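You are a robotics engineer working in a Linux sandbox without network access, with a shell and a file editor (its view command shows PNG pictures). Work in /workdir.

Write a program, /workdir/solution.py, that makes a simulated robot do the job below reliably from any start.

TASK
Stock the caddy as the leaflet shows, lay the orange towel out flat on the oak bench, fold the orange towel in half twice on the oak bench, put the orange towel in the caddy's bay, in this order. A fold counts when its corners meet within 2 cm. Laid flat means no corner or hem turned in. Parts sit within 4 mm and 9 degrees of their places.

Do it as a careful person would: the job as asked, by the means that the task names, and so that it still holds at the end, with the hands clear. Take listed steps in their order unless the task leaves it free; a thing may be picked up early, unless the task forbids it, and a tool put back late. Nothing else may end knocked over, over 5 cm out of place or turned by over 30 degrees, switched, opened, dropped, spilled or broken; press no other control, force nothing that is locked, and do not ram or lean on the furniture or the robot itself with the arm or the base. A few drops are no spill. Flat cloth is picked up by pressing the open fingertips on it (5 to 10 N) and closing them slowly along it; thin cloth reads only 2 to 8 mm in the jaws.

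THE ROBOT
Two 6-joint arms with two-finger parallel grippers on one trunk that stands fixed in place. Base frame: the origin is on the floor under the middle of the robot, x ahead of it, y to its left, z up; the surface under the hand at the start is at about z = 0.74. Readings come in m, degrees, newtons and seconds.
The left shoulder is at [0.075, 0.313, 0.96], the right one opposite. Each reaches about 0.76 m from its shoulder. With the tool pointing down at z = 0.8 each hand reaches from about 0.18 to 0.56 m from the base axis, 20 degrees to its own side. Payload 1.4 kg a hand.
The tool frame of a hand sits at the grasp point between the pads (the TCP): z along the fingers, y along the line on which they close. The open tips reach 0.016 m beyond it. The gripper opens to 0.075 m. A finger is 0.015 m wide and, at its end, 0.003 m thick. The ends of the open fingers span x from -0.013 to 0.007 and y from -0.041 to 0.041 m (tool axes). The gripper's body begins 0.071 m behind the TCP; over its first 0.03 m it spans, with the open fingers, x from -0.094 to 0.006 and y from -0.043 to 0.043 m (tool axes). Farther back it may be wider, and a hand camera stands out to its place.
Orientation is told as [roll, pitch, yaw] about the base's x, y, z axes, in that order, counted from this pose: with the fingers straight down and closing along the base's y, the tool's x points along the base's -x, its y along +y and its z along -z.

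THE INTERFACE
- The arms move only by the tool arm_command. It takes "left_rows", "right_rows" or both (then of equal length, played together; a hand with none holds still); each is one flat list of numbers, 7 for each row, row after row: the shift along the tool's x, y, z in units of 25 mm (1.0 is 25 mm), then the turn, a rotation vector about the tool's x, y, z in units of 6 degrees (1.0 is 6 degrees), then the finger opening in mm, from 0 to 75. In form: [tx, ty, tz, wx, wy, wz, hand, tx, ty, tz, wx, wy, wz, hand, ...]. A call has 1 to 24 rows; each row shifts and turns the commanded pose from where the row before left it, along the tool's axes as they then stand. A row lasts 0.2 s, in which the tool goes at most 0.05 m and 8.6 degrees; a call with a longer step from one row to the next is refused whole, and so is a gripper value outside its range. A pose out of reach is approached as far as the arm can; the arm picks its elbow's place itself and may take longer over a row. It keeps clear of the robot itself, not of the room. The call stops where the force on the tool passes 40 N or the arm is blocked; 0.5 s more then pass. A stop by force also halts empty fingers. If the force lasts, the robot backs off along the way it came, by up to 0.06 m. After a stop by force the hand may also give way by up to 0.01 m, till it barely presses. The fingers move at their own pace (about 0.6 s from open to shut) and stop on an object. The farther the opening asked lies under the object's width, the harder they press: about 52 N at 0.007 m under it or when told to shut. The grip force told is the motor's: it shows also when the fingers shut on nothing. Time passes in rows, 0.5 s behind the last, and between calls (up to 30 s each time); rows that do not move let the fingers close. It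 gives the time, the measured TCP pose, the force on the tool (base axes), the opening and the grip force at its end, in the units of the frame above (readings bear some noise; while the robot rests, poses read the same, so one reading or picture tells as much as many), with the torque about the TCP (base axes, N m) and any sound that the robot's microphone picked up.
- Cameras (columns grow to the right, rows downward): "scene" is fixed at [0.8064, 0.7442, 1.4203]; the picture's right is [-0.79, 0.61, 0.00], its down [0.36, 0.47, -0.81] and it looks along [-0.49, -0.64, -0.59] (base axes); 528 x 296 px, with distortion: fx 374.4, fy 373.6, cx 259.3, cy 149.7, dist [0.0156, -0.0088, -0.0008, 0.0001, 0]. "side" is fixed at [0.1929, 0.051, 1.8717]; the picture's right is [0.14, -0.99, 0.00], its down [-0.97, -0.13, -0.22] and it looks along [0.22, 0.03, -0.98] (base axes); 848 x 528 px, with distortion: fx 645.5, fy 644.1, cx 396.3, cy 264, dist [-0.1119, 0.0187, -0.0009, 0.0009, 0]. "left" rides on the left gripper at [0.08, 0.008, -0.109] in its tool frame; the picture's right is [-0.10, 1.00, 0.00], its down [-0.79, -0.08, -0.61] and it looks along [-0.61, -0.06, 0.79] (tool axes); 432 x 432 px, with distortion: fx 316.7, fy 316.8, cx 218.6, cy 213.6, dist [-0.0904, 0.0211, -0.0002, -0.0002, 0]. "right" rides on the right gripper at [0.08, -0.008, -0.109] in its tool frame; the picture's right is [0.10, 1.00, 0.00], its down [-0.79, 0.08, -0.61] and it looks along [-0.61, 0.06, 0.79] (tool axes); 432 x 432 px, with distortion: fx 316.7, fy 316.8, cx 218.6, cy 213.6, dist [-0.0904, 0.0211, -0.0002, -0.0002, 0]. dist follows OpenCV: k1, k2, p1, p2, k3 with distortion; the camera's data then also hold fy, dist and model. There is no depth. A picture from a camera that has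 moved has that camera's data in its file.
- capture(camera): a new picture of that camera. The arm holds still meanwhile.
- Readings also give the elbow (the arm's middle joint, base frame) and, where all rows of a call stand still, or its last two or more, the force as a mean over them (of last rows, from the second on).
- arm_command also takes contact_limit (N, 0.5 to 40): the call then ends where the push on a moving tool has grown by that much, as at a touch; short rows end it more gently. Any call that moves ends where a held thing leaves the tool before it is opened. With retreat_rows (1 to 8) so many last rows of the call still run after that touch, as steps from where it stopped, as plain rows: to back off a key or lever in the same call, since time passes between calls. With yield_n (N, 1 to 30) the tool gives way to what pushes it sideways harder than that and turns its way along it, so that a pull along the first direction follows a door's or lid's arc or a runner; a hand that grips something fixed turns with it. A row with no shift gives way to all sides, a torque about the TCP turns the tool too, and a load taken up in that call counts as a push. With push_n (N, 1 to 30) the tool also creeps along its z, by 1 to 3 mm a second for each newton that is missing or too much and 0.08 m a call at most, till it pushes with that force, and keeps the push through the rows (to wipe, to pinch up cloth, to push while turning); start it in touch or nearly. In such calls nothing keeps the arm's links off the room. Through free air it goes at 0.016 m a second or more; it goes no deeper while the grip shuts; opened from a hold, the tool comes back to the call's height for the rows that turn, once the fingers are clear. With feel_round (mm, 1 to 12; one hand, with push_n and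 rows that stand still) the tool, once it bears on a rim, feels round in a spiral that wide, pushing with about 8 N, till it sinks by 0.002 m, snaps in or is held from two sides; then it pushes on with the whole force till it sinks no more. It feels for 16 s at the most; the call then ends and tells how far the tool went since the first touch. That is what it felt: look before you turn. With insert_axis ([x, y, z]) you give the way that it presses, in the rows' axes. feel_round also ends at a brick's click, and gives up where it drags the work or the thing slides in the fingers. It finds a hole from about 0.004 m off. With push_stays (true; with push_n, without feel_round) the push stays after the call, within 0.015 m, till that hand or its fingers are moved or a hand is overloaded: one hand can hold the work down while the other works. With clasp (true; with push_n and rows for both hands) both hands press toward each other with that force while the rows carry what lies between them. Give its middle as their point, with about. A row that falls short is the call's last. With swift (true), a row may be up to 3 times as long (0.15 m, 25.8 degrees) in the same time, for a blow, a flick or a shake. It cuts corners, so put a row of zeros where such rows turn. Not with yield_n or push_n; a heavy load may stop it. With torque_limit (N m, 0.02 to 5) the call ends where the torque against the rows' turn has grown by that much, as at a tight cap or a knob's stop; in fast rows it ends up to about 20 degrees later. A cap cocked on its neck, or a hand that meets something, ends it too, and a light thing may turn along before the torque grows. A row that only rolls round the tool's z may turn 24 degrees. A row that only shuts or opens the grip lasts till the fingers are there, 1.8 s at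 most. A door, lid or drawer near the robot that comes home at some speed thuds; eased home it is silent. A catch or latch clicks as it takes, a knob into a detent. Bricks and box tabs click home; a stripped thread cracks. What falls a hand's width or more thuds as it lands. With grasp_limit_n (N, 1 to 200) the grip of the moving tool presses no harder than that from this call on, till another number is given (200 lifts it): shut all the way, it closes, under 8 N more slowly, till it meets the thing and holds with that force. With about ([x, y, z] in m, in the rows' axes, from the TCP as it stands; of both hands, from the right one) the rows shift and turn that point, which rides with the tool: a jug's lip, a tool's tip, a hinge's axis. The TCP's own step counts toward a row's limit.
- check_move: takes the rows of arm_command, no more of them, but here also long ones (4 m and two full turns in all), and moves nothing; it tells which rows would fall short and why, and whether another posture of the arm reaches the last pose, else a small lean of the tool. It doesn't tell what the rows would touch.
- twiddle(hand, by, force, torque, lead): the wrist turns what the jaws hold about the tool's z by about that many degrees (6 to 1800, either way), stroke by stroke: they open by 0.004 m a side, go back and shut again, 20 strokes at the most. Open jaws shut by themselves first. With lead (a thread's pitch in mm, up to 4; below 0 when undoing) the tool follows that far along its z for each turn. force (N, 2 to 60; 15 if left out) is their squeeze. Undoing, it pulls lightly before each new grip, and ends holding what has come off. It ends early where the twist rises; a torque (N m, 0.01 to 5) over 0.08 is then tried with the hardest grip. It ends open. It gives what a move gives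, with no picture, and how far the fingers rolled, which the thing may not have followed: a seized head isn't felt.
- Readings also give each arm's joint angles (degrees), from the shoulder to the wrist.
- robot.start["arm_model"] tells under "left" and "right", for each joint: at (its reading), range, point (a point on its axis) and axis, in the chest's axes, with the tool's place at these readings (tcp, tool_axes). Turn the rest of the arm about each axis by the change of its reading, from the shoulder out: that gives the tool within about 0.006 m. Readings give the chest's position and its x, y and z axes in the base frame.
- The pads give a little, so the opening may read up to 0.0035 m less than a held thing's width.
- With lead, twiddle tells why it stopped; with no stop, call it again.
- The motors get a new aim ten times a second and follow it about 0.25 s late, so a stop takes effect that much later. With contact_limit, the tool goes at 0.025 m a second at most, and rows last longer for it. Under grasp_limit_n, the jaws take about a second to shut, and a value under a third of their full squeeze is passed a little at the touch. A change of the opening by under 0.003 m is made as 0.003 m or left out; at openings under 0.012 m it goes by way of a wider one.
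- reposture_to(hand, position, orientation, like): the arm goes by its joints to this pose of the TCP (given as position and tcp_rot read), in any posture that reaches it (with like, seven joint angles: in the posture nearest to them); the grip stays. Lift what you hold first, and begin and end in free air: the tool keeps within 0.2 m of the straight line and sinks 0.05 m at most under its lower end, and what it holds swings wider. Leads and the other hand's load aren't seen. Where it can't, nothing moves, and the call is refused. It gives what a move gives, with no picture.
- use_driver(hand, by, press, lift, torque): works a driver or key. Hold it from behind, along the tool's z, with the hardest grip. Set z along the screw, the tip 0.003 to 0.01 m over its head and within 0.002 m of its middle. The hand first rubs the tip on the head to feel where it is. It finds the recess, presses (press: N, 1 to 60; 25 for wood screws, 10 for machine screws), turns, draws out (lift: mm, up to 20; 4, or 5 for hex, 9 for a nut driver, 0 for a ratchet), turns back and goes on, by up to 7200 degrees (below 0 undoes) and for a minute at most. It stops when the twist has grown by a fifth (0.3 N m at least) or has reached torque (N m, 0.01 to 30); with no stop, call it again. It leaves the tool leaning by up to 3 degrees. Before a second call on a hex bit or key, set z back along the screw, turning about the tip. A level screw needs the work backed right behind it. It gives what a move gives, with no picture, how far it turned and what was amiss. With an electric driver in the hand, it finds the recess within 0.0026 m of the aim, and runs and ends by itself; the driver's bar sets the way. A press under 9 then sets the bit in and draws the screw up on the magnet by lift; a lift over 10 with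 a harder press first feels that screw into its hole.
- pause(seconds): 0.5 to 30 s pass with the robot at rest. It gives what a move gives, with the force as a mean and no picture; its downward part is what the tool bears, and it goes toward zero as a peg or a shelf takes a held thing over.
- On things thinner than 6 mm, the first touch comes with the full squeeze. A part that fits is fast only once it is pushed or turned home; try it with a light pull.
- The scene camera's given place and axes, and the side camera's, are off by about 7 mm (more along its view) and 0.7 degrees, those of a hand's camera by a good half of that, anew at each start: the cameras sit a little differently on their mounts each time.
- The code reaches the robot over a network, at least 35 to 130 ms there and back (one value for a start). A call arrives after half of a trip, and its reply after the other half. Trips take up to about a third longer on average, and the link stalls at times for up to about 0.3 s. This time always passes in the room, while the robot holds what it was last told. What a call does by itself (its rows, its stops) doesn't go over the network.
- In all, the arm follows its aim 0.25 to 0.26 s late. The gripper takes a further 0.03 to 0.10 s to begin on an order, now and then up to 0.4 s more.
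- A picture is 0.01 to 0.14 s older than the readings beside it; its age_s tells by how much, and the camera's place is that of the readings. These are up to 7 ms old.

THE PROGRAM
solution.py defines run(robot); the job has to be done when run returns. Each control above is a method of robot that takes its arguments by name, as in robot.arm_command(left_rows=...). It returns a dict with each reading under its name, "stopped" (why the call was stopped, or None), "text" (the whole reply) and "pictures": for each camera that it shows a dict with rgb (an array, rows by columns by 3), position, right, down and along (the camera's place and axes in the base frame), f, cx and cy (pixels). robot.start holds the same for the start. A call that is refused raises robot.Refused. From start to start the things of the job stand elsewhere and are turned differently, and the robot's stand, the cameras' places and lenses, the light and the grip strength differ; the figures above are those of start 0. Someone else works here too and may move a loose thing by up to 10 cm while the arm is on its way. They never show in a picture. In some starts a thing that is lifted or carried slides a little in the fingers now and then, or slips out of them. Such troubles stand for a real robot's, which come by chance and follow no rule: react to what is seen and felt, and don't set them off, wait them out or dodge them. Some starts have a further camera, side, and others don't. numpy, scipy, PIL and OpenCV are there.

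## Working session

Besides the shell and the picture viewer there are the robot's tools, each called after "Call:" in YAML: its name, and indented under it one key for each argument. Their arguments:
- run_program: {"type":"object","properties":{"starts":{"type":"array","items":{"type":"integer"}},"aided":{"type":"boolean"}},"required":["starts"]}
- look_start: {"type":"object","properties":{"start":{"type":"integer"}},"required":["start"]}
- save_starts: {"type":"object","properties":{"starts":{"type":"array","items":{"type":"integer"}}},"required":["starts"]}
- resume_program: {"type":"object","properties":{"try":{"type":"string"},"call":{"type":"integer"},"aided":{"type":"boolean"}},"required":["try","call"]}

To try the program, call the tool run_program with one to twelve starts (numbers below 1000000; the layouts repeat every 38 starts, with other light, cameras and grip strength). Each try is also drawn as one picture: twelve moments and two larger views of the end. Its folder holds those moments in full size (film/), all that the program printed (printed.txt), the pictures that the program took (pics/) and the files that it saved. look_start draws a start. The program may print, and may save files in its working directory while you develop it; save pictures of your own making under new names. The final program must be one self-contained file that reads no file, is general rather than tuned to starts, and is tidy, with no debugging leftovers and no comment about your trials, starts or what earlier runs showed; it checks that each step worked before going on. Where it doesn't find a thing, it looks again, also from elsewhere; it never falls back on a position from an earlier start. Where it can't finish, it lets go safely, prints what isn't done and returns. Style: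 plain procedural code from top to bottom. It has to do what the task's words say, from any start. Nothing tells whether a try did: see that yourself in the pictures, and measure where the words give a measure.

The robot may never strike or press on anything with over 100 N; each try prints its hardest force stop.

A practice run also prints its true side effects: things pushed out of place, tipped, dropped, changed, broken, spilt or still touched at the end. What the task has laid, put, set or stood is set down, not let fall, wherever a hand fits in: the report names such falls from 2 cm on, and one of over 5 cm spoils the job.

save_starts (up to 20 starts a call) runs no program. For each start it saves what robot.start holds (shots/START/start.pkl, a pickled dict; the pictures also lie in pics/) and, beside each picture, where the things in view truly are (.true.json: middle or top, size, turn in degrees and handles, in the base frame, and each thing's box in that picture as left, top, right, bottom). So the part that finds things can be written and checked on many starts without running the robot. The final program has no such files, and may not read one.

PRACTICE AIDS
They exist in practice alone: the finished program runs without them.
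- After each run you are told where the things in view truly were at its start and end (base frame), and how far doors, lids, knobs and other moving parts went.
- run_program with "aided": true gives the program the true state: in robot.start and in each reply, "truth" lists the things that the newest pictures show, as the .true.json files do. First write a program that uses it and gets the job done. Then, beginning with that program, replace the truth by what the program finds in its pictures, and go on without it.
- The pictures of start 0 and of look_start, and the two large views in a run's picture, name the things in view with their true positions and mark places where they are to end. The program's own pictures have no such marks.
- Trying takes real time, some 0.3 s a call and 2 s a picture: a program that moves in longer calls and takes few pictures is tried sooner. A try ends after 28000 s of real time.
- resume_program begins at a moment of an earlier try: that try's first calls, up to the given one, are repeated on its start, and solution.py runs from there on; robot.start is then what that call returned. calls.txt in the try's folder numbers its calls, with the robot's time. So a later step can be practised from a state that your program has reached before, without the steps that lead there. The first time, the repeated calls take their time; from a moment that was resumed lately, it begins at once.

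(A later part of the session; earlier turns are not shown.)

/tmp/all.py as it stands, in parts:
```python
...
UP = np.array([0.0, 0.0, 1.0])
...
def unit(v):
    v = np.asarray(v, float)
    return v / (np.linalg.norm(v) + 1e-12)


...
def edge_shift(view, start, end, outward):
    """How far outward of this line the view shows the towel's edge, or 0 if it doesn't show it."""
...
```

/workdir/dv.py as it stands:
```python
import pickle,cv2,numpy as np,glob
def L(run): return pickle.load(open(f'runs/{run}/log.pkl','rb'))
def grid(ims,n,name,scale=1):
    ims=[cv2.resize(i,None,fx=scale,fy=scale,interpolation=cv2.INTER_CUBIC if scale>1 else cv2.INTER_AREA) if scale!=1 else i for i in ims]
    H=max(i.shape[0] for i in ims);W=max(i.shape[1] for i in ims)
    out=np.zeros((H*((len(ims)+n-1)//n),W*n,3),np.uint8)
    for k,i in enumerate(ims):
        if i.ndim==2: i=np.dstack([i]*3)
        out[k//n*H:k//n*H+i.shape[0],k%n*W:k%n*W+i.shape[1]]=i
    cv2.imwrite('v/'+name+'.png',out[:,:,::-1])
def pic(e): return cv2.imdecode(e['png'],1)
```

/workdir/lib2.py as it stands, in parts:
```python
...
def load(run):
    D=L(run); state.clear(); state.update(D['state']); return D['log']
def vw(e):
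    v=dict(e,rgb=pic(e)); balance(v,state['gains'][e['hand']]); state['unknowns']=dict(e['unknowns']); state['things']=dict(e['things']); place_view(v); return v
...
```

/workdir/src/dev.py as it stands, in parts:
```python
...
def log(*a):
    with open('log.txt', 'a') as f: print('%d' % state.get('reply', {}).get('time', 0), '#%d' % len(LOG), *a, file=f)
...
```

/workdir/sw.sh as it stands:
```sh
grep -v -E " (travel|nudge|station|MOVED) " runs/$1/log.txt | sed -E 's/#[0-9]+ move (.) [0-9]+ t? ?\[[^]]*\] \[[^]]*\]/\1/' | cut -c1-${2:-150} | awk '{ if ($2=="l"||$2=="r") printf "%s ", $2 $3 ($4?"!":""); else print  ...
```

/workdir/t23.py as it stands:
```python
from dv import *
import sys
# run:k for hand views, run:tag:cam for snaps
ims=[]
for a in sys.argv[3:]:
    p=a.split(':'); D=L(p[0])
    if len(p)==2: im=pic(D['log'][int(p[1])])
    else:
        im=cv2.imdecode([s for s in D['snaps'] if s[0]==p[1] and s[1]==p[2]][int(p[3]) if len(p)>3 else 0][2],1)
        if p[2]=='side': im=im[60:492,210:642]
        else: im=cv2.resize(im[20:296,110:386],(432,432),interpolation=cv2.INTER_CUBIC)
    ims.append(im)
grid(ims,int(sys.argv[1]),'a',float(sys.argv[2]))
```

View /workdir/v/a.png

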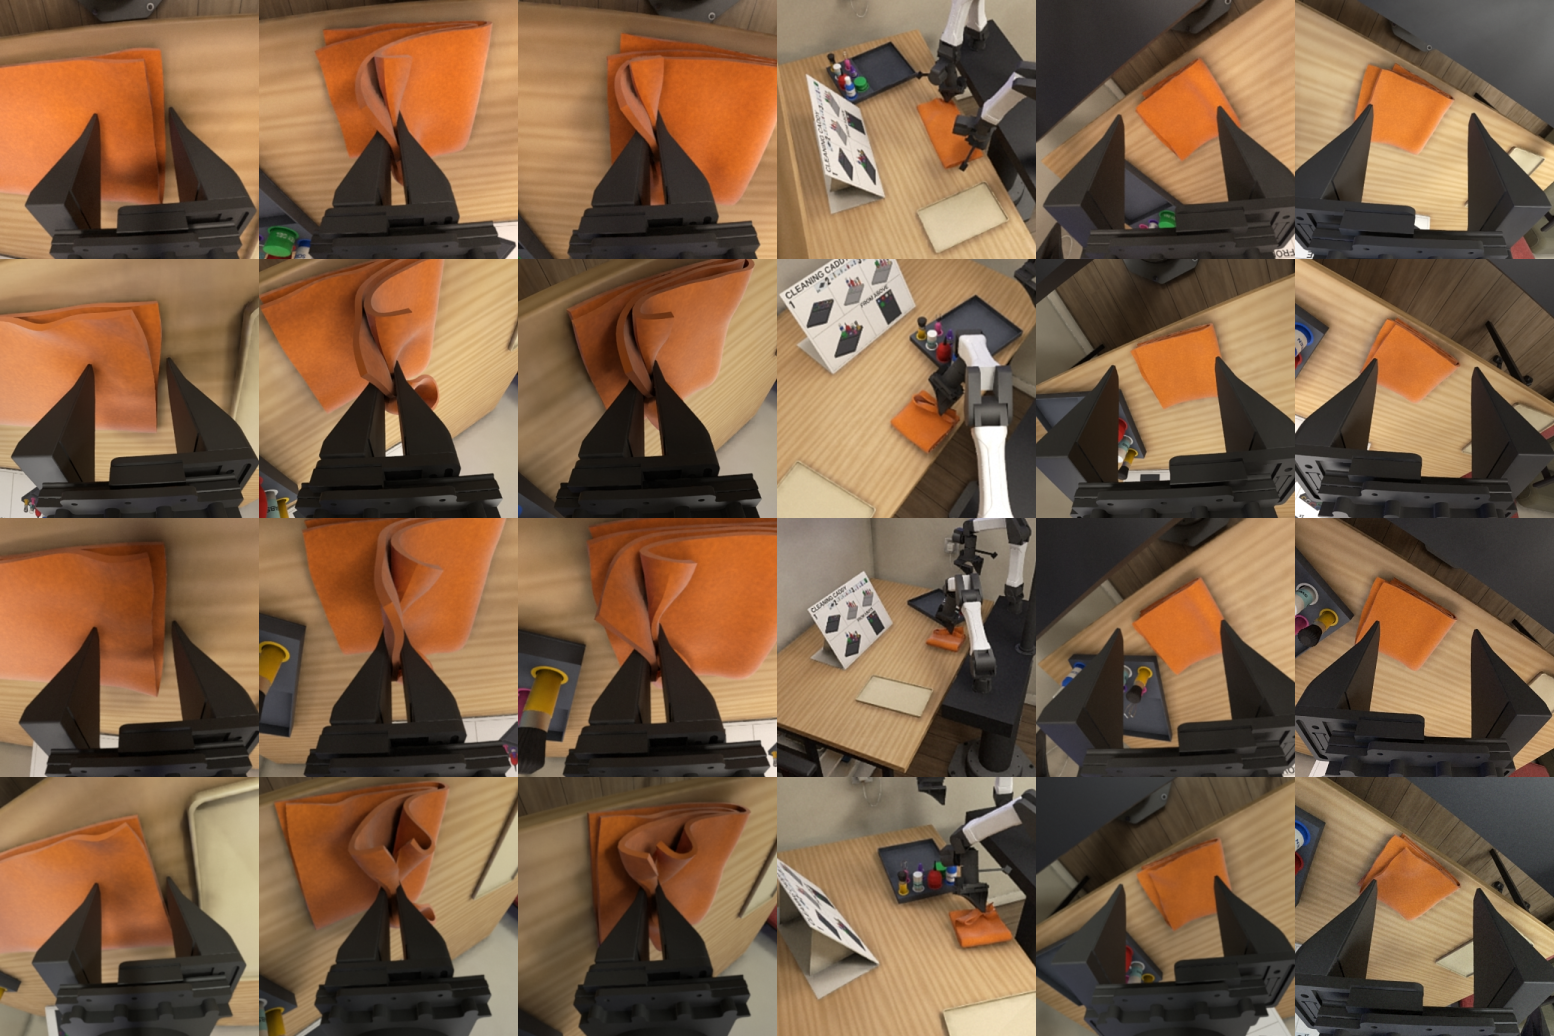

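```bash
cd /workdir; cat > t58.py <<'E'
import sys,re,glob,json,numpy as np
run=sys.argv[1]
def nums(s): return np.array([float(x) for x in re.findall(r'-?\d+\.?\d*(?:e-?\d+)?',s)])
def C(l): return np.array(json.loads(re.search(r'\[\[.*?\]\]',l).group(0)))
R={'left':[],'right':[]}
for f in sorted(glob.glob('runs/%s_start*/log.txt'%run), key=lambda s:int(re.search(r'start(\d+)',s).group(1))):
    s=int(re.search(r'start(\d+)',f).group(1)); ev=None
    for l in open(f):
        w=l.split()
        if len(w)<3 or not w[0].isdigit(): continue
        rest=' '.join(w[3:])
        if w[2]=='TOWEL' and w[3]=='seen':
            if ev and 'downright' in ev:
                c0,c1=ev['c0'],C(l); o=np.argsort(c0[:,0]); N,F=o[:2],o[2:]
                N=N[np.argsort(-c0[N,1])]; F=F[np.argsort(-c0[F,1])]
                way=(c0[N].mean(0)-c0[F].mean(0))*[1,1,0]; way/=np.linalg.norm(way); lat=np.array([way[1],-way[0],0])
                for i,hand in enumerate(('left','right')):
                    out=lat*(1-2*i)
                    h,d=ev['hold'][6*i:6*i+3]*1000,ev['down'+hand][:3]*1000
                    cd=ev['cd']
                    m=np.array([(h-c0[F[i]])@way,(c0[F[i]]-h)@out]); dd=np.array([(cd[N[i]]-d)@way,(cd[N[i]]-d)@out]); fin=np.array([(c1[F[i]]-c1[N[i]])@way,(c1[F[i]]-c1[N[i]])@out]); mv=np.array([(c1[N[i]]-cd[N[i]])@way,(c1[N[i]]-cd[N[i]])@out])
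                    R[hand].append([*fin,*(m-dd),*(fin-m+dd)])
                    print(s,hand[0],'w %.1f'%ev['w'+hand],'fin',fin.round(),'m',m.round(),'m-d',(m-dd).round(),'res',(fin-m+dd).round(),'mv',mv.round(),'hold',ev['hold'][6*i+3:6*i+6].round(),'down',ev['down'+hand][2].round(3),ev['down'+hand][3:].round(),'top',l.split(']]')[1].split()[1])
            ev=None; last=C(l)
        elif w[2]=='fold1': ev=dict(c0=last)
        elif ev is not None:
            if w[2]=='holds': ev['hold']=nums(rest)[:12]
            elif w[2]=='down': ev['down'+w[3]]=nums(rest)[:6]
            elif w[2]=='closed': ev['w'+w[3]]=nums(rest)[9]*1000
            elif w[2]=='TOWEL' and w[3]=='down': ev['cd']=C(l)
for h in R: print(h,np.median(R[h],0).round(1),np.std(R[h],0).round(1))
E
python t58.py 034 | sed -E 's/ +/ /g; s/\[ /[/g; s/\.([] ])/\1/g'
```

```text
76 l w 5.4 fin [-2 -8] m [23 40] m-d [1 2] res [-4 -10] mv [-1 0] hold [-48 24 -4] down 0.752 [-127 12 15] top 0.767
76 r w 2.7 fin [3 -10] m [11 82] m-d [-31 12] res [34 -22] mv [2 -2] hold [32 30 4] down 0.757 [142 11 -8] top 0.767
77 l w 3.0 fin [11 -18] m [29 39] m-d [22 0] res [-11 -18] mv [3 3] hold [-43 42 -4] down 0.752 [-133 38 26] top 0.763
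77 r w 4.8 fin [-8 8] m [28 39] m-d [-13 13] res [6 -5] mv [-0 -1] hold [47 24 4] down 0.754 [136 19 -16] top 0.763
78 l w 4.5 fin [0 -9] m [23 41] m-d [10 -1] res [-9 -8] mv [1 -1] hold [-43 36 -4] down 0.754 [-133 18 25] top 0.766
78 r w 4.5 fin [17 -3] m [23 31] m-d [-4 8] res [21 -11] mv [1 -2] hold [55 42 4] down 0.756 [128 18 -28] top 0.766
78 l w 3.5 fin [-4 -10] m [18 42] m-d [-2 -3] res [-2 -7] mv [1 -1] hold [-44 12 -4] down 0.754 [-134 30 7] top 0.761
78 r w 4.7 fin [-18 8] m [23 41] m-d [-7 13] res [-11 -5] mv [4 -1] hold [46 18 4] down 0.756 [136 18 -8] top 0.761
79 l w 3.7 fin [-4 -14] m [27 44] m-d [-0 -7] res [-4 -6] mv [1 1] hold [-56 42 -4] down 0.754 [-129 18 16] top 0.76
79 r w 2.7 fin [-13 0] m [28 42] m-d [2 13] res [-15 -12] mv [1 0] hold [42 24 4] down 0.752 [132 30 -25] top 0.76
79 l w 4.1 fin [5 -14] m [26 37] m-d [-7 -1] res [12 -13] mv [-1 -2] hold [-44 36 -4] down 0.754 [-134 25 15] top 0.771
79 r w 3.1 fin [-5 1] m [22 41] m-d [8 12] res [-13 -11] mv [2 -0] hold [46 30 4] down 0.753 [136 24 -24] top 0.771
82 l w 4.1 fin [-8 -11] m [26 38] m-d [-1 -2] res [-7 -9] mv [1 -0] hold [-48 30 -4] down 0.755 [-110 12 8] top 0.758
82 r w 2.7 fin [-5 -2] m [28 38] m-d [8 12] res [-13 -14] mv [2 0] hold [50 42 4] down 0.756 [124 37 -17] top 0.758
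83 l w 4.2 fin [-1 -8] m [25 44] m-d [3 2] res [-3 -10] mv [2 -1] hold [-44 12 -4] down 0.753 [-133 31 25] top 0.756
83 r w 3.2 fin [-5 1] m [26 40] m-d [-2 8] res [-3 -6] mv [1 -2] hold [46 12 4] down 0.753 [149 0 0] top 0.756
83 l w 3.5 fin [-3 -5] m [20 45] m-d [2 4] res [-5 -9] mv [1 -1] hold [-47 24 -4] down 0.753 [-137 18 26] top 0.761
83 r w 4.9 fin [-18 -2] m [27 35] m-d [-10 5] res [-8 -7] mv [2 0] hold [43 30 4] down 0.753 [133 -6 -8] top 0.761
84 l w 4.8 fin [8 -17] m [27 33] m-d [13 -4] res [-5 -13] mv [1 2] hold [-48 24 -4] down 0.752 [-138 18 15] top 0.766
84 r w 4.1 fin [-14 4] m [28 40] m-d [-1 13] res [-13 -8] mv [1 0] hold [42 18 4] down 0.754 [132 24 -24] top 0.766
85 l w 3.5 fin [27 0] m [17 40] m-d [-5 -3] res [32 3] mv [-1 0] hold [-53 42 -4] down 0.759 [-144 -7 26] top 0.762
85 r w 2.9 fin [-3 2] m [21 74] m-d [-4 16] res [1 -14] mv [-0 1] hold [37 24 4] down 0.755 [127 18 -25] top 0.762
89 l w 2.7 fin [-3 -9] m [25 39] m-d [8 -0] res [-11 -9] mv [4 -1] hold [-43 12 -4] down 0.752 [-132 18 15] top 0.759
89 r w 3.1 fin [-3 3] m [23 68] m-d [0 8] res [-3 -5] mv [0 0] hold [55 36 4] down 0.755 [128 30 -27] top 0.759
90 l w 2.6 fin [6 -16] m [25 39] m-d [4 -2] res [2 -14] mv [1 2] hold [-48 24 -4] down 0.755 [-137 0 7] top 0.76
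90 r w 2.6 fin [-12 -5] m [13 79] m-d [-3 9] res [-8 -13] mv [1 1] hold [32 30 4] down 0.755 [142 18 -20] top 0.76
96 l w 5.6 fin [3 -13] m [8 42] m-d [-9 -2] res [12 -12] mv [1 -3] hold [-41 36 -4] down 0.754 [-122 -5 21] top 0.759
96 r w 2.8 fin [-4 2] m [13 57] m-d [-6 6] res [2 -5] mv [4 4] hold [29 42 4] down 0.754 [139 19 -20] top 0.759
98 l w 3.8 fin [1 -5] m [17 35] m-d [-6 -2] res [7 -3] mv [0 0] hold [-52 24 -4] down 0.758 [-115 6 15] top 0.761
98 r w 2.9 fin [-1 -10] m [23 78] m-d [5 10] res [-5 -20] mv [-0 2] hold [38 36 4] down 0.757 [127 30 -25] top 0.761
left [0.3 -10 1.2 -1.8 -3.5 -8.9] [8.2 4.8 8 2.7 11.1 4.7]
right [-5 1 -3.3 11.9 -5.2 -10.9] [8.6 5.2 9.2 3 13.3 5.3]
```

```bash
cd /workdir; cat lib2.py; for s in 77 84 78; do awk '/ fold1 /&&!/MARK/{n++} n==1' runs/034_start$s/log.txt | grep -E "holds|edge| down |TOWEL (1pinched|over|down)" | head -10 | sed -E 's/array//g; s/ +/ /g; s/, /,/g; s/\[ /[/g; s/(\.[0-9]{3})[0-9]+/\1/g' | cut -c1-150; grep -B9 -m1 -E " fold1 [-0-9]" runs/034_start$s/log.txt | grep -E "shape|TOWEL seen" | tail -2 | cut -c1-130; done
```

```text
import pickle
src=''.join(open(f).read() for f in ('src/kin.py','src/cam.py','src/see.py','prof.py','src/see2.py','src/cal.py','src/bench.py','src/move.py','src/survey.py','src/stock.py'))
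import os
if os.path.exists('src/towel.py'): src+=open('src/towel.py').read()
open('/tmp/all.py','w').write(src)
exec(compile(src,'/tmp/all.py','exec'))
from dv import *
NM=dict(blue='blue screen spray',red='red air blower',white='white swab tube',yellow='yellow key brush',green='green gel tub',purple='purple lube bottle',pink='pink keycap puller',caddy='grey cleaning caddy',towel='orange towel',tray='beige supplies tray')
np.set_printoptions(suppress=True,linewidth=200,legacy='1.25')
def log(*a): pass
def truth_of(t): return ''
def load(run):
    D=L(run); state.clear(); state.update(D['state']); return D['log']
def vw(e):
    v=dict(e,rgb=pic(e)); balance(v,state['gains'][e['hand']]); state['unknowns']=dict(e['unknowns']); state['things']=dict(e['things']); place_view(v); return v
def tr(e,n): return next((t for t in e['truth'] or [] if t['name']==NM[n]),None)
def draw(v,things,z=2):
    im=cv2.resize(np.clip(v['colour']*(0.6+0.4*v['clear'][...,None]),0,255).astype(np.uint8),None,fx=z,fy=z,interpolation=cv2.INTER_CUBIC)
    for t in things:
        own=(ring_edges() if t['name']=='caddy' else supply_edges(t,v['t']))[0]
        for o,c in ((own,(255,0,255)),(t.get('edges',[own[:0]])[0],(0,255,0))):
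            for q in project(v,t['at']+o@t['axes'].T): cv2.circle(im,(int((q[0]+.5)*z*4-2),int((q[1]+.5)*z*4-2)),3,c,-1,cv2.LINE_AA,2)
    return im
1099 #119 holds {'left': ([0.524,0.108 ,0.740,-43.348,42. ,-4.177]),'right': ([0.527,-0.129,0.741,46.651,24. ,4.177])}
1099 #119 TOWEL 1pinched [[251,-176,743],[529,-139,760],[523,114,753],[245,142,745]] 0.96 0.776 
1106 #120 edge 16 16 -0.005
1106 #120 edge 16 16 0.004
1106 #121 edge 16 16 -0.002
1106 #121 edge 16 16 0.003
1106 #121 TOWEL over [[246,-175,743],[321,-149,812],[308,108,807],[248,143,746]] 0.49 0.821 
1115 #121 down left [0.263 0.102 0.752 -132.568 37.678 25.704] [0.264 0.103 0.752 -133.348 36. 24.748]
1118 #122 down right [0.278 -0.147 0.754 136.341 19.093 -16.089] [0.278 -0.149 0.753 136.651 18. -14.849]
1118 #123 TOWEL down [[238,-174,743],[283,-154,762],[272,108,752],[255,141,746]] 0.5 0.767 
1063 #117 TOWEL seen [[248, -178, 743], [557, -167, 744], [552, 148, 743], [237, 141, 745]] 1.0 0.747 
1063 #117 shape [[0.245, -0.175], [0.563, -0.165], [0.547, 0.147], [0.236, 0.139]] [[314.0, 312.0], [318.0, 311.0]] [-0.004 -0.006
960 #114 holds {'left': ([0.560,0.126,0.739,-47.650,24. ,-4.177]),'right': ([0.546,-0.113,0.742 ,42.349,18. ,4.177])}
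960 #114 TOWEL 1pinched [[553,134,748],[282,175,747],[263,-141,743],[541,-123,754]] 0.95 0.776 
968 #115 edge 16 16 0.001
968 #115 edge 16 16 0.002
968 #116 edge 16 16 0.001
968 #116 edge 11 11 0.004
968 #116 TOWEL over [[343,139,801],[284,174,748],[256,-140,743],[336,-124,806]] 0.52 0.82 
975 #116 down left [0.295 0.137 0.751 -137.589 18.335 14.554] [0.295 0.138 0.751 -137.651 18. 14.849]
975 #117 down right [0.284 -0.113 0.754 132.038 23.706 -24.336] [0.284 -0.114 0.754 132.349 24. -24.748]
975 #118 TOWEL down [[304,142,753],[284,175,743],[254,-140,743],[294,-124,755]] 0.52 0.765 
926 #112 TOWEL seen [[589, 158, 743], [282, 176, 747], [260, -141, 743], [573, -155, 744]] 1.0 0.749 
926 #112 shape [[0.255, -0.137], [0.577, -0.153], [0.584, 0.162], [0.278, 0.176]] [[322.0, 307.0], [315.0, 315.0]] [-0.005 -0.005 
976 #118 holds {'left': ([0.568 ,0.140,0.742,-42.908,36. ,-4.177]),'right': ([0.564,-0.096,0.744,55.091,42. ,4.177])}
976 #118 TOWEL 1pinched [[571,156,745],[282,171,743],[296,-142,747],[572,-104,752]] 0.96 0.765 
984 #119 edge 16 16 -0.006
984 #119 edge 16 16 0.000
984 #120 edge 16 16 -0.011
984 #120 edge 16 16 0.003
984 #120 TOWEL over [[342,154,814],[283,171,743],[290,-143,747],[344,-115,808]] 0.5 0.824 
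990 #120 down left [0.299 0.129 0.754 -132.893 18.329 24.842] [0.299 0.130 0.754 -132.908 18. 24.748]
993 #121 down right [0.313 -0.119 0.755 128.073 18.466 -28.415] [0.313 -0.120 0.756 129.091 18. -27.952]
993 #122 TOWEL down [[295,152,768],[284,171,743],[287,-143,747],[316,-123,759]] 0.48 0.774 
933 #116 TOWEL seen [[590, 183, 743], [275, 174, 743], [278, -141, 747], [589, -127, 743]] 0.99 0.75 
933 #116 shape [[0.276, -0.144], [0.594, -0.131], [0.586, 0.18], [0.274, 0.171]] [[315.0, 311.0], [318.0, 311.0]] [-0.006 -0.004  
```

```bash
cd /workdir; python t23.py 6 0.6 034_start76:105 034_start76:107 034_start76:109 034_start76:down:scene:0 034_start76:opened:scene:2 034_start76:seen:side:3  034_start78:117 034_start78:119 034_start78:121 034_start78:down:scene:0 034_start78:opened:scene:3 034_start78:122 034_start85:99 034_start85:101 034_start85:103 034_start85:down:scene:0 034_start85:opened:scene:1 034_start85:seen:side:2 034_start79:180 034_start79:182 034_start79:184 034_start79:down:scene:2 034_start79:186 034_start79:187 034_start83:110 034_start83:112 034_start83:114 034_start83:111 034_start83:113 034_start83:115 2>&1 | tail -1
```

```text
(no output)
```

View /workdir/v/a.png

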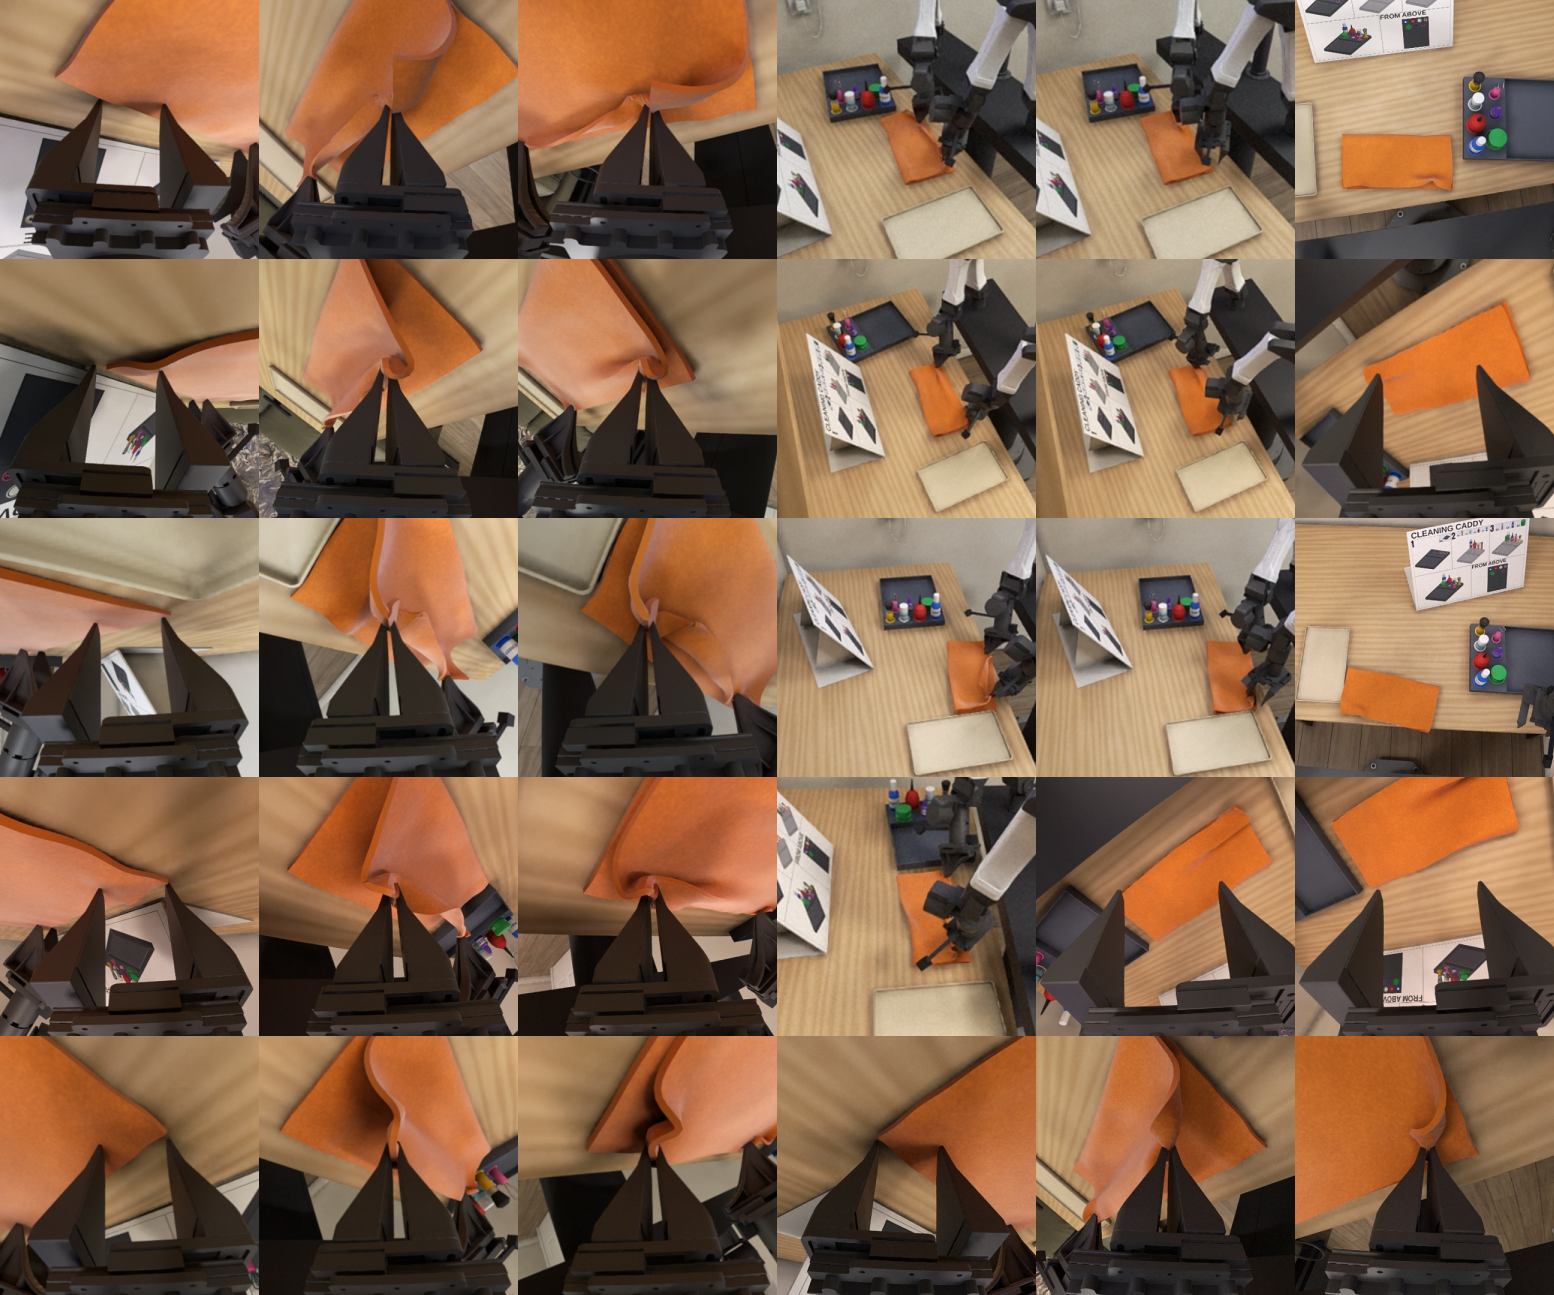

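```bash
cd /workdir; python - <<'E'
s=open('t58.py').read()
s=s.replace("elif w[2]=='TOWEL' and w[3]=='down': ev['cd']=C(l)","elif w[2]=='TOWEL' and w[3]=='down': ev['cd']=C(l)\n            elif w[2]=='TOWEL' and w[3]=='opened': ev['co']=C(l); ev['ao']=l.split(']]')[1].split()[0]")
import re
a=s.index("                    print(s,hand[0]"); b=s.index("\n",a)
s=s[:a]+"                    f=lambda c:np.array([(c[F[i]]-c[N[i]])@way,(c[F[i]]-c[N[i]])@out,c[F[i]][2]-743]).round()\n                    print(s,hand[0],'w %.1f'%ev['w'+hand],'down',f(cd),'opened',f(ev['co']),'fin',f(c1),'m',m.round(),'tilt',ev['hold'][6*i+4].round(),'lean',ev['down'+hand][5].round(),ev['ao'],l.split(']]')[1])"+s[b:]
open('t59.py','w').write(s)
E
python t59.py 034 | sed -E 's/ +/ /g; s/\[ /[/g; s/\.([] ])/\1/g' | head -30; for s in 78 79 82 83 84 89 90 96 98; do awk '/ fold2 [0-9]/{f=1} f&&/TOWEL (down|opened|seen)/{print} /TOWEL seen/{f=0}' runs/034_start$s/log.txt | sed -E 's/, /,/g; s/^[0-9]+ #[0-9]+ TOWEL //' | awk '{printf "%s ", $2} /seen/{print ""}'; done
```

```text
76 l w 5.4 down [-22 -29 24] opened [-2 -10 8] fin [-2 -8 7] m [23 40] tilt 24.0 lean 15.0 0.5 0.51 0.767 

76 r w 2.7 down [-76 -46 48] opened [-22 -25 47] fin [3 -10 6] m [11 82] tilt 30.0 lean -8.0 0.5 0.51 0.767 

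77 l w 3.0 down [-16 -33 9] opened [10 -17 11] fin [11 -18 12] m [29 39] tilt 42.0 lean 26.0 0.53 0.53 0.763 

77 r w 4.8 down [-46 -19 19] opened [-9 5 20] fin [-8 8 1] m [28 39] tilt 24.0 lean -16.0 0.53 0.53 0.763 

78 l w 4.5 down [-10 -19 25] opened [0 -9 9] fin [0 -9 9] m [23 41] tilt 36.0 lean 25.0 0.49 0.5 0.766 

78 r w 4.5 down [-30 -19 16] opened [-9 -12 35] fin [17 -3 13] m [23 31] tilt 42.0 lean -28.0 0.49 0.5 0.766 

78 l w 3.5 down [-27 -29 22] opened [-4 -10 11] fin [-4 -10 11] m [18 42] tilt 12.0 lean 7.0 0.5 0.5 0.761 

78 r w 4.7 down [-40 -20 14] opened [-18 8 14] fin [-18 8 14] m [23 41] tilt 18.0 lean -8.0 0.5 0.5 0.761 

79 l w 3.7 down [-47 -51 19] opened [-4 -14 17] fin [-4 -14 17] m [27 44] tilt 42.0 lean 16.0 0.53 0.53 0.76 

79 r w 2.7 down [-28 -20 19] opened [-13 0 6] fin [-13 0 6] m [28 42] tilt 24.0 lean -25.0 0.53 0.53 0.76 

79 l w 4.1 down [-39 -32 15] opened [-19 -25 37] fin [5 -14 28] m [26 37] tilt 36.0 lean 15.0 0.49 0.49 0.771 

79 r w 3.1 down [-27 -17 11] opened [-5 1 14] fin [-5 1 14] m [22 41] tilt 30.0 lean -24.0 0.49 0.49 0.771 

82 l w 4.1 down [-29 -34 26] opened [-8 -11 10] fin [-8 -11 10] m [26 38] tilt 30.0 lean 8.0 0.53 0.53 0.758 

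82 r w 2.7 down [-22 -21 30] opened [-6 -2 6] fin [-5 -2 6] m [28 38] tilt 42.0 lean -17.0 0.53 0.53 0.758 

83 l w 4.2 down [-21 -31 27] opened [-2 -8 12] fin [-1 -8 10] m [25 44] tilt 12.0 lean 25.0 0.5 0.51 0.756 

[[232,-127,774],[252,-145,810],[241,-164,758],[224,-156,743]] [[239,-173,773],[250,-196,765],[239,-165,750],[224,-157,743]] [[237,-175,767],[246,-196,743],[237,-163,748],[222,-155,743]] 
[[257,-188,763],[267,-207,743],[253,-179,749],[236,-171,743]] [[257,-188,762],[267,-207,743],[253,-179,749],[237,-170,743]] 
[[266,-42,773],[252,-117,743],[266,-118,749],[272,-49,780]] [[252,-115,769],[253,-117,743],[266,-118,749],[258,-133,761]] [[251,-116,766],[252,-117,743],[266,-118,749],[257,-134,754]] 
[[246,-122,766],[251,-123,743],[262,-125,749],[250,-140,753]] [[245,-121,767],[251,-123,743],[262,-125,749],[250,-139,753]] 
[[255,84,782],[237,17,743],[242,19,749],[261,70,791]] [[245,15,763],[238,17,743],[243,20,749],[255,1,757]] [[244,15,763],[238,17,743],[243,20,749],[254,1,756]] 
[[244,15,763],[238,17,743],[243,20,749],[254,1,756]] 
[[263,-101,768],[247,-159,748],[252,-159,758],[265,-150,806]] [[256,-171,766],[246,-159,743],[251,-161,748],[258,-186,756]] [[256,-171,765],[246,-159,743],[251,-161,748],[257,-186,754]] 
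[[256,-171,765],[246,-159,743],[251,-161,748],[257,-186,754]] [[256,-171,765],[246,-159,743],[251,-161,748],[257,-186,754]] 
[[273,-146,745],[298,-71,766],[286,-99,786],[292,-146,749]] [[274,-144,745],[289,-129,786],[283,-150,765],[293,-143,749]] [[274,-145,745],[285,-137,775],[284,-152,764],[293,-145,749]] 
[[274,-145,745],[285,-137,775],[284,-152,764],[293,-145,749]] 
[[266,-135,784],[284,-72,801],[255,-129,743],[268,-134,765]] [[261,-144,754],[265,-135,764],[255,-129,743],[262,-138,749]] [[261,-144,754],[265,-135,764],[255,-129,743],[262,-138,749]] 
[[267,-148,751],[264,-137,760],[262,-136,743],[272,-147,747]] [[267,-148,751],[264,-137,760],[262,-136,743],[272,-147,747]] 
[[288,-93,808],[291,-46,776],[268,-115,743],[270,-118,748]] [[276,-130,754],[268,-117,763],[268,-117,743],[270,-120,748]] [[276,-130,752],[268,-117,762],[268,-117,743],[270,-121,748]] 
[[295,-141,751],[288,-129,763],[286,-132,743],[295,-134,747]] [[295,-141,751],[288,-129,764],[286,-132,743],[295,-134,747]] 
[[270,-73,743],[282,-72,752],[285,-46,802],[293,-16,770]] [[268,-73,743],[279,-71,749],[273,-75,755],[278,-70,772]] [[268,-73,743],[279,-71,749],[273,-75,755],[278,-70,773]] 
[[282,-84,743],[292,-87,747],[281,-84,756],[276,-83,765]] [[282,-84,743],[291,-87,747],[280,-84,756],[276,-83,764]] 
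[[325,40,784],[315,-4,747],[319,-6,755],[333,2,796]] [[318,-3,762],[315,-5,743],[318,-7,749],[320,-19,756]] [[318,-3,762],[315,-5,743],[318,-7,749],[320,-19,756]] 
[[332,-17,762],[325,-22,745],[335,-30,749],[337,-34,755]] [[332,-17,763],[325,-22,745],[335,-30,749],[336,-34,755]] 
[[277,60,777],[260,29,743],[262,34,749],[275,43,789]] [[277,50,774],[260,29,743],[262,34,749],[264,17,759]] [[268,42,771],[260,28,743],[262,33,749],[265,16,757]] 
[[266,23,768],[263,15,743],[265,17,749],[268,0,759]] [[266,23,768],[263,15,743],[265,17,749],[268,0,758]] 
```

```bash
cd /workdir; cat > t60.py <<'E'
from lib2 import *
import sys,re,glob,json,lib2
run=sys.argv[1]
def C(l): return np.array(json.loads(re.search(r'\[\[.*?\]\]',l).group(0)))/1000
O=[]; lib2.log=lambda *a:O.append(a)
res=[]
for f in sorted(glob.glob('runs/%s_start*/log.txt'%run)):
    Lg=None; ev=None
    for l in open(f):
        w=l.split()
        if len(w)<3 or not w[0].isdigit(): continue
        n=int(w[1][1:])
        if w[2]=='TOWEL' and w[3]=='seen': last=C(l); ev=None
        elif w[2]=='fold2': ev=dict(c0=last,n0=n)
        elif ev is not None and w[2]=='TOWEL' and w[3] in('over','down'):
            Lg=Lg or load(f.split('/')[1])
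            c0,c=ev['c0'],C(l); o=np.argsort(c0[:,1]); R,Lf=o[:2],o[2:]
            way=unit((c0[R].mean(0)-c0[Lf].mean(0))*[1,1,0]); near=np.array([way[1],-way[0],0]); near*=-np.sign(near[0])
            def corner(c,K,way,z): return way*(c[K]@way).max()+near*(c[K]@near).max()+z*UP
            def meas(v,p,way):
                O.clear(); a=edge_shift(v,p-0.008*near,p-0.05*near,way); b=edge_shift(v,p-0.01*way,p-0.05*way,near); return np.round([a*1000,b*1000],1),[o[2] for o in O]
            if w[3]=='over':
                ev['p']=meas(vw(Lg[ev['n0']]),corner(c0,Lf,-way,0.746),-way)
            ev[w[3]]=meas(vw(Lg[n-1]),corner(c,R,way,0.749),way)
            if w[3]=='down': print(f[14:16],'pressed',*ev['p'],'over',*ev['over'],'down',*ev['down'],(c[R,2]*1000).round()); res.append(np.r_[ev['p'][0],ev['over'][0],ev['down'][0]])
print(np.median(res,0),np.std(res,0).round(1))
E
OMP_NUM_THREADS=1 python t60.py 034
```

```text
78 pressed [1.6 0.3] [12, 16] over [5.9 0.8] [13, 16] down [5.  0.9] [13, 16] [758. 743.]
79 pressed [2.2 0. ] [16, 0] over [4.7 0. ] [10, 0] down [3.2 0. ] [15, 1] [749. 743.]
82 pressed [1.8 0. ] [11, 0] over [0. 0.] [0, 0] down [2. 0.] [13, 0] [743. 749.]
83 pressed [2.9 3.5] [14, 13] over [10.7  0. ] [10, 0] down [8.2 0. ] [9, 0] [758. 748.]
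83 pressed [1.8 4.7] [14, 14] over [4.6 0. ] [11, 0] down [4.3 5.5] [16, 4] [745. 749.]
84 pressed [-3.2  5.5] [15, 7] over [0. 0.] [0, 0] down [6.6 0. ] [10, 0] [765. 743.]
85 pressed [9.6 0. ] [8, 0] over [0. 0.] [1, 0] down [4.9 0. ] [16, 0] [747. 741.]
89 pressed [5.3 3.9] [14, 16] over [2.9 0. ] [16, 0] down [4.6 7.5] [16, 7] [748. 743.]
90 pressed [ 2.  -0.6] [11, 16] over [2.2 3.5] [14, 16] down [1.1 4. ] [16, 16] [743. 752.]
96 pressed [6.4 1.8] [10, 16] over [3.9 2.7] [11, 16] down [3.3 4.6] [15, 15] [755. 747.]
98 pressed [4.4 3.9] [14, 16] over [1.8 3.4] [16, 16] down [5.  3.8] [16, 16] [743. 749.]
[2.2 1.8 2.9 0.  4.6 0.9] [3.1 2.1 3.  1.4 1.9 2.6]
```

```bash
cd /workdir; cat > t61.py <<'E'
from lib2 import *
import sys,re,glob,json,lib2
run=sys.argv[1]
def C(l): return np.array(json.loads(re.search(r'\[\[.*?\]\]',l).group(0)))/1000
O=[]; lib2.log=lambda *a:O.append(a)
res=[]
for f in sorted(glob.glob('runs/%s_start*/log.txt'%run)):
    Lg=None; ev=None
    for l in open(f):
        w=l.split()
        if len(w)<3 or not w[0].isdigit(): continue
        n=int(w[1][1:])
        if w[2]=='TOWEL' and w[3]=='seen': last=C(l); ev=None
        elif w[2]=='fold1': ev=dict(c0=last,n0=n)
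        elif ev is not None and w[2]=='TOWEL' and w[3] in('over','down'):
            Lg=Lg or load(f.split('/')[1])
            c0,c=ev['c0'],C(l); o=np.argsort(c0[:,0]); N,F=o[:2],o[2:]; N=N[np.argsort(-c0[N,1])]
            way=unit((c0[N].mean(0)-c0[F].mean(0))*[1,1,0]); lat=np.array([way[1],-way[0],0])
            for i in (0,1):
                out=lat*(1-2*i); v=vw(Lg[n-2+i]); p=np.array([*c[N[i]][:2],0.743])
                O.clear(); a=edge_shift(v,p-0.008*out,p-0.035*out,way); b=edge_shift(v,p-0.006*way,p-0.03*way,out); ev[w[3],i]=np.round([a*1000,b*1000],1),[o[2] for o in O],c[N[i]]
                if w[3]=='down': print(f[14:16],i,'over',*ev['over',i][:2],'down',*ev['down',i][:2],'moved',((ev['down',i][2]-ev['over',i][2])@np.c_[way,out]*1000).round()); res.append(np.r_[ev['over',i][0],ev['down',i][0]])
print(np.median(res,0),np.std(res,0).round(1))
E
OMP_NUM_THREADS=1 python t61.py 034 | sed -E 's/ +/ /g; s/\[ /[/g'
```

```text
76 0 over [3.1 2.9] [16, 16] down [4.2 2.3] [16, 16] moved [-4. 0.]
76 1 over [6. -0.6] [14, 9] down [8.5 5.8] [16, 16] moved [31. -4.]
77 0 over [4.1 0.5] [16, 16] down [3.7 5.5] [14, 13] moved [-7. -2.]
77 1 over [1.1 3.6] [16, 16] down [0.3 4.3] [16, 16] moved [8. -1.]
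78 0 over [1.8 0.6] [16, 16] down [2.4 1.3] [16, 16] moved [-1. -0.]
78 1 over [1. 4.4] [16, 16] down [0.9 6.8] [16, 16] moved [3. -0.]
78 0 over [6.7 0.4] [16, 16] down [10.2 -0.1] [15, 16] moved [3. 2.]
78 1 over [0.9 4.6] [16, 16] down [5.9 2.5] [15, 16] moved [-4. 6.]
79 0 over [0.8 1.5] [16, 16] down [1.5 1.6] [16, 16] moved [1. -0.]
79 1 over [4.4 -0.3] [16, 16] down [5.8 1.3] [16, 16] moved [2. 1.]
79 0 over [4.6 2.3] [16, 16] down [4.7 3.2] [14, 15] moved [11. -1.]
79 1 over [2.2 0.6] [16, 16] down [4.2 1.6] [15, 12] moved [-5. 0.]
82 0 over [2.6 1.1] [16, 16] down [1.8 2.1] [16, 16] moved [0. 0.]
82 1 over [3.3 0.3] [16, 16] down [6.6 2.6] [16, 16] moved [0. 0.]
83 0 over [3. 1.6] [16, 16] down [3.4 3.8] [15, 16] moved [0. 0.]
83 1 over [2.4 0.9] [16, 16] down [4.6 1.8] [13, 16] moved [5. 4.]
83 0 over [3.7 0.9] [16, 16] down [2.4 2.6] [16, 16] moved [6. -1.]
83 1 over [2.9 3.6] [16, 16] down [3.6 3.6] [16, 16] moved [3. 3.]
84 0 over [5.3 5.3] [16, 16] down [4.3 4.7] [16, 16] moved [0. 1.]
84 1 over [3.9 1.6] [16, 14] down [4.3 1.9] [16, 16] moved [2. 0.]
85 0 over [-1.2 0.8] [16, 16] down [1.3 -1.6] [16, 16] moved [-1. 0.]
85 1 over [1.3 3.1] [16, 16] down [0.3 3.6] [16, 16] moved [1. -2.]
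85 0 over [0.6 1. ] [16, 16] down [0.1 0.9] [16, 16] moved [2. -1.]
85 1 over [3.4 0. ] [16, 2] down [4.4 0.4] [16, 16] moved [-1. -0.]
89 0 over [2.1 3.3] [16, 16] down [3.3 1.6] [16, 16] moved [-4. 3.]
89 1 over [2.6 1.5] [16, 14] down [2.8 2.6] [16, 16] moved [0. 0.]
90 0 over [2.3 0.9] [16, 16] down [1.8 0.2] [16, 16] moved [1. -0.]
90 1 over [7. 0.] [13, 0] down [7.8 -0.8] [16, 16] moved [3. -1.]
96 0 over [2.3 4.1] [16, 16] down [0.5 3.6] [16, 16] moved [2. 3.]
96 1 over [3.4 -1.7] [16, 16] down [2.1 -0.1] [16, 16] moved [3. -1.]
98 0 over [2.5 2.1] [16, 16] down [1.8 2.6] [16, 16] moved [-0. -1.]
98 1 over [2.7 0. ] [9, 0] down [3.7 0.8] [16, 16] moved [-1. -0.]
[2.65 1.05 3.5 2.2 ] [1.8 1.7 2.4 1.9]
```

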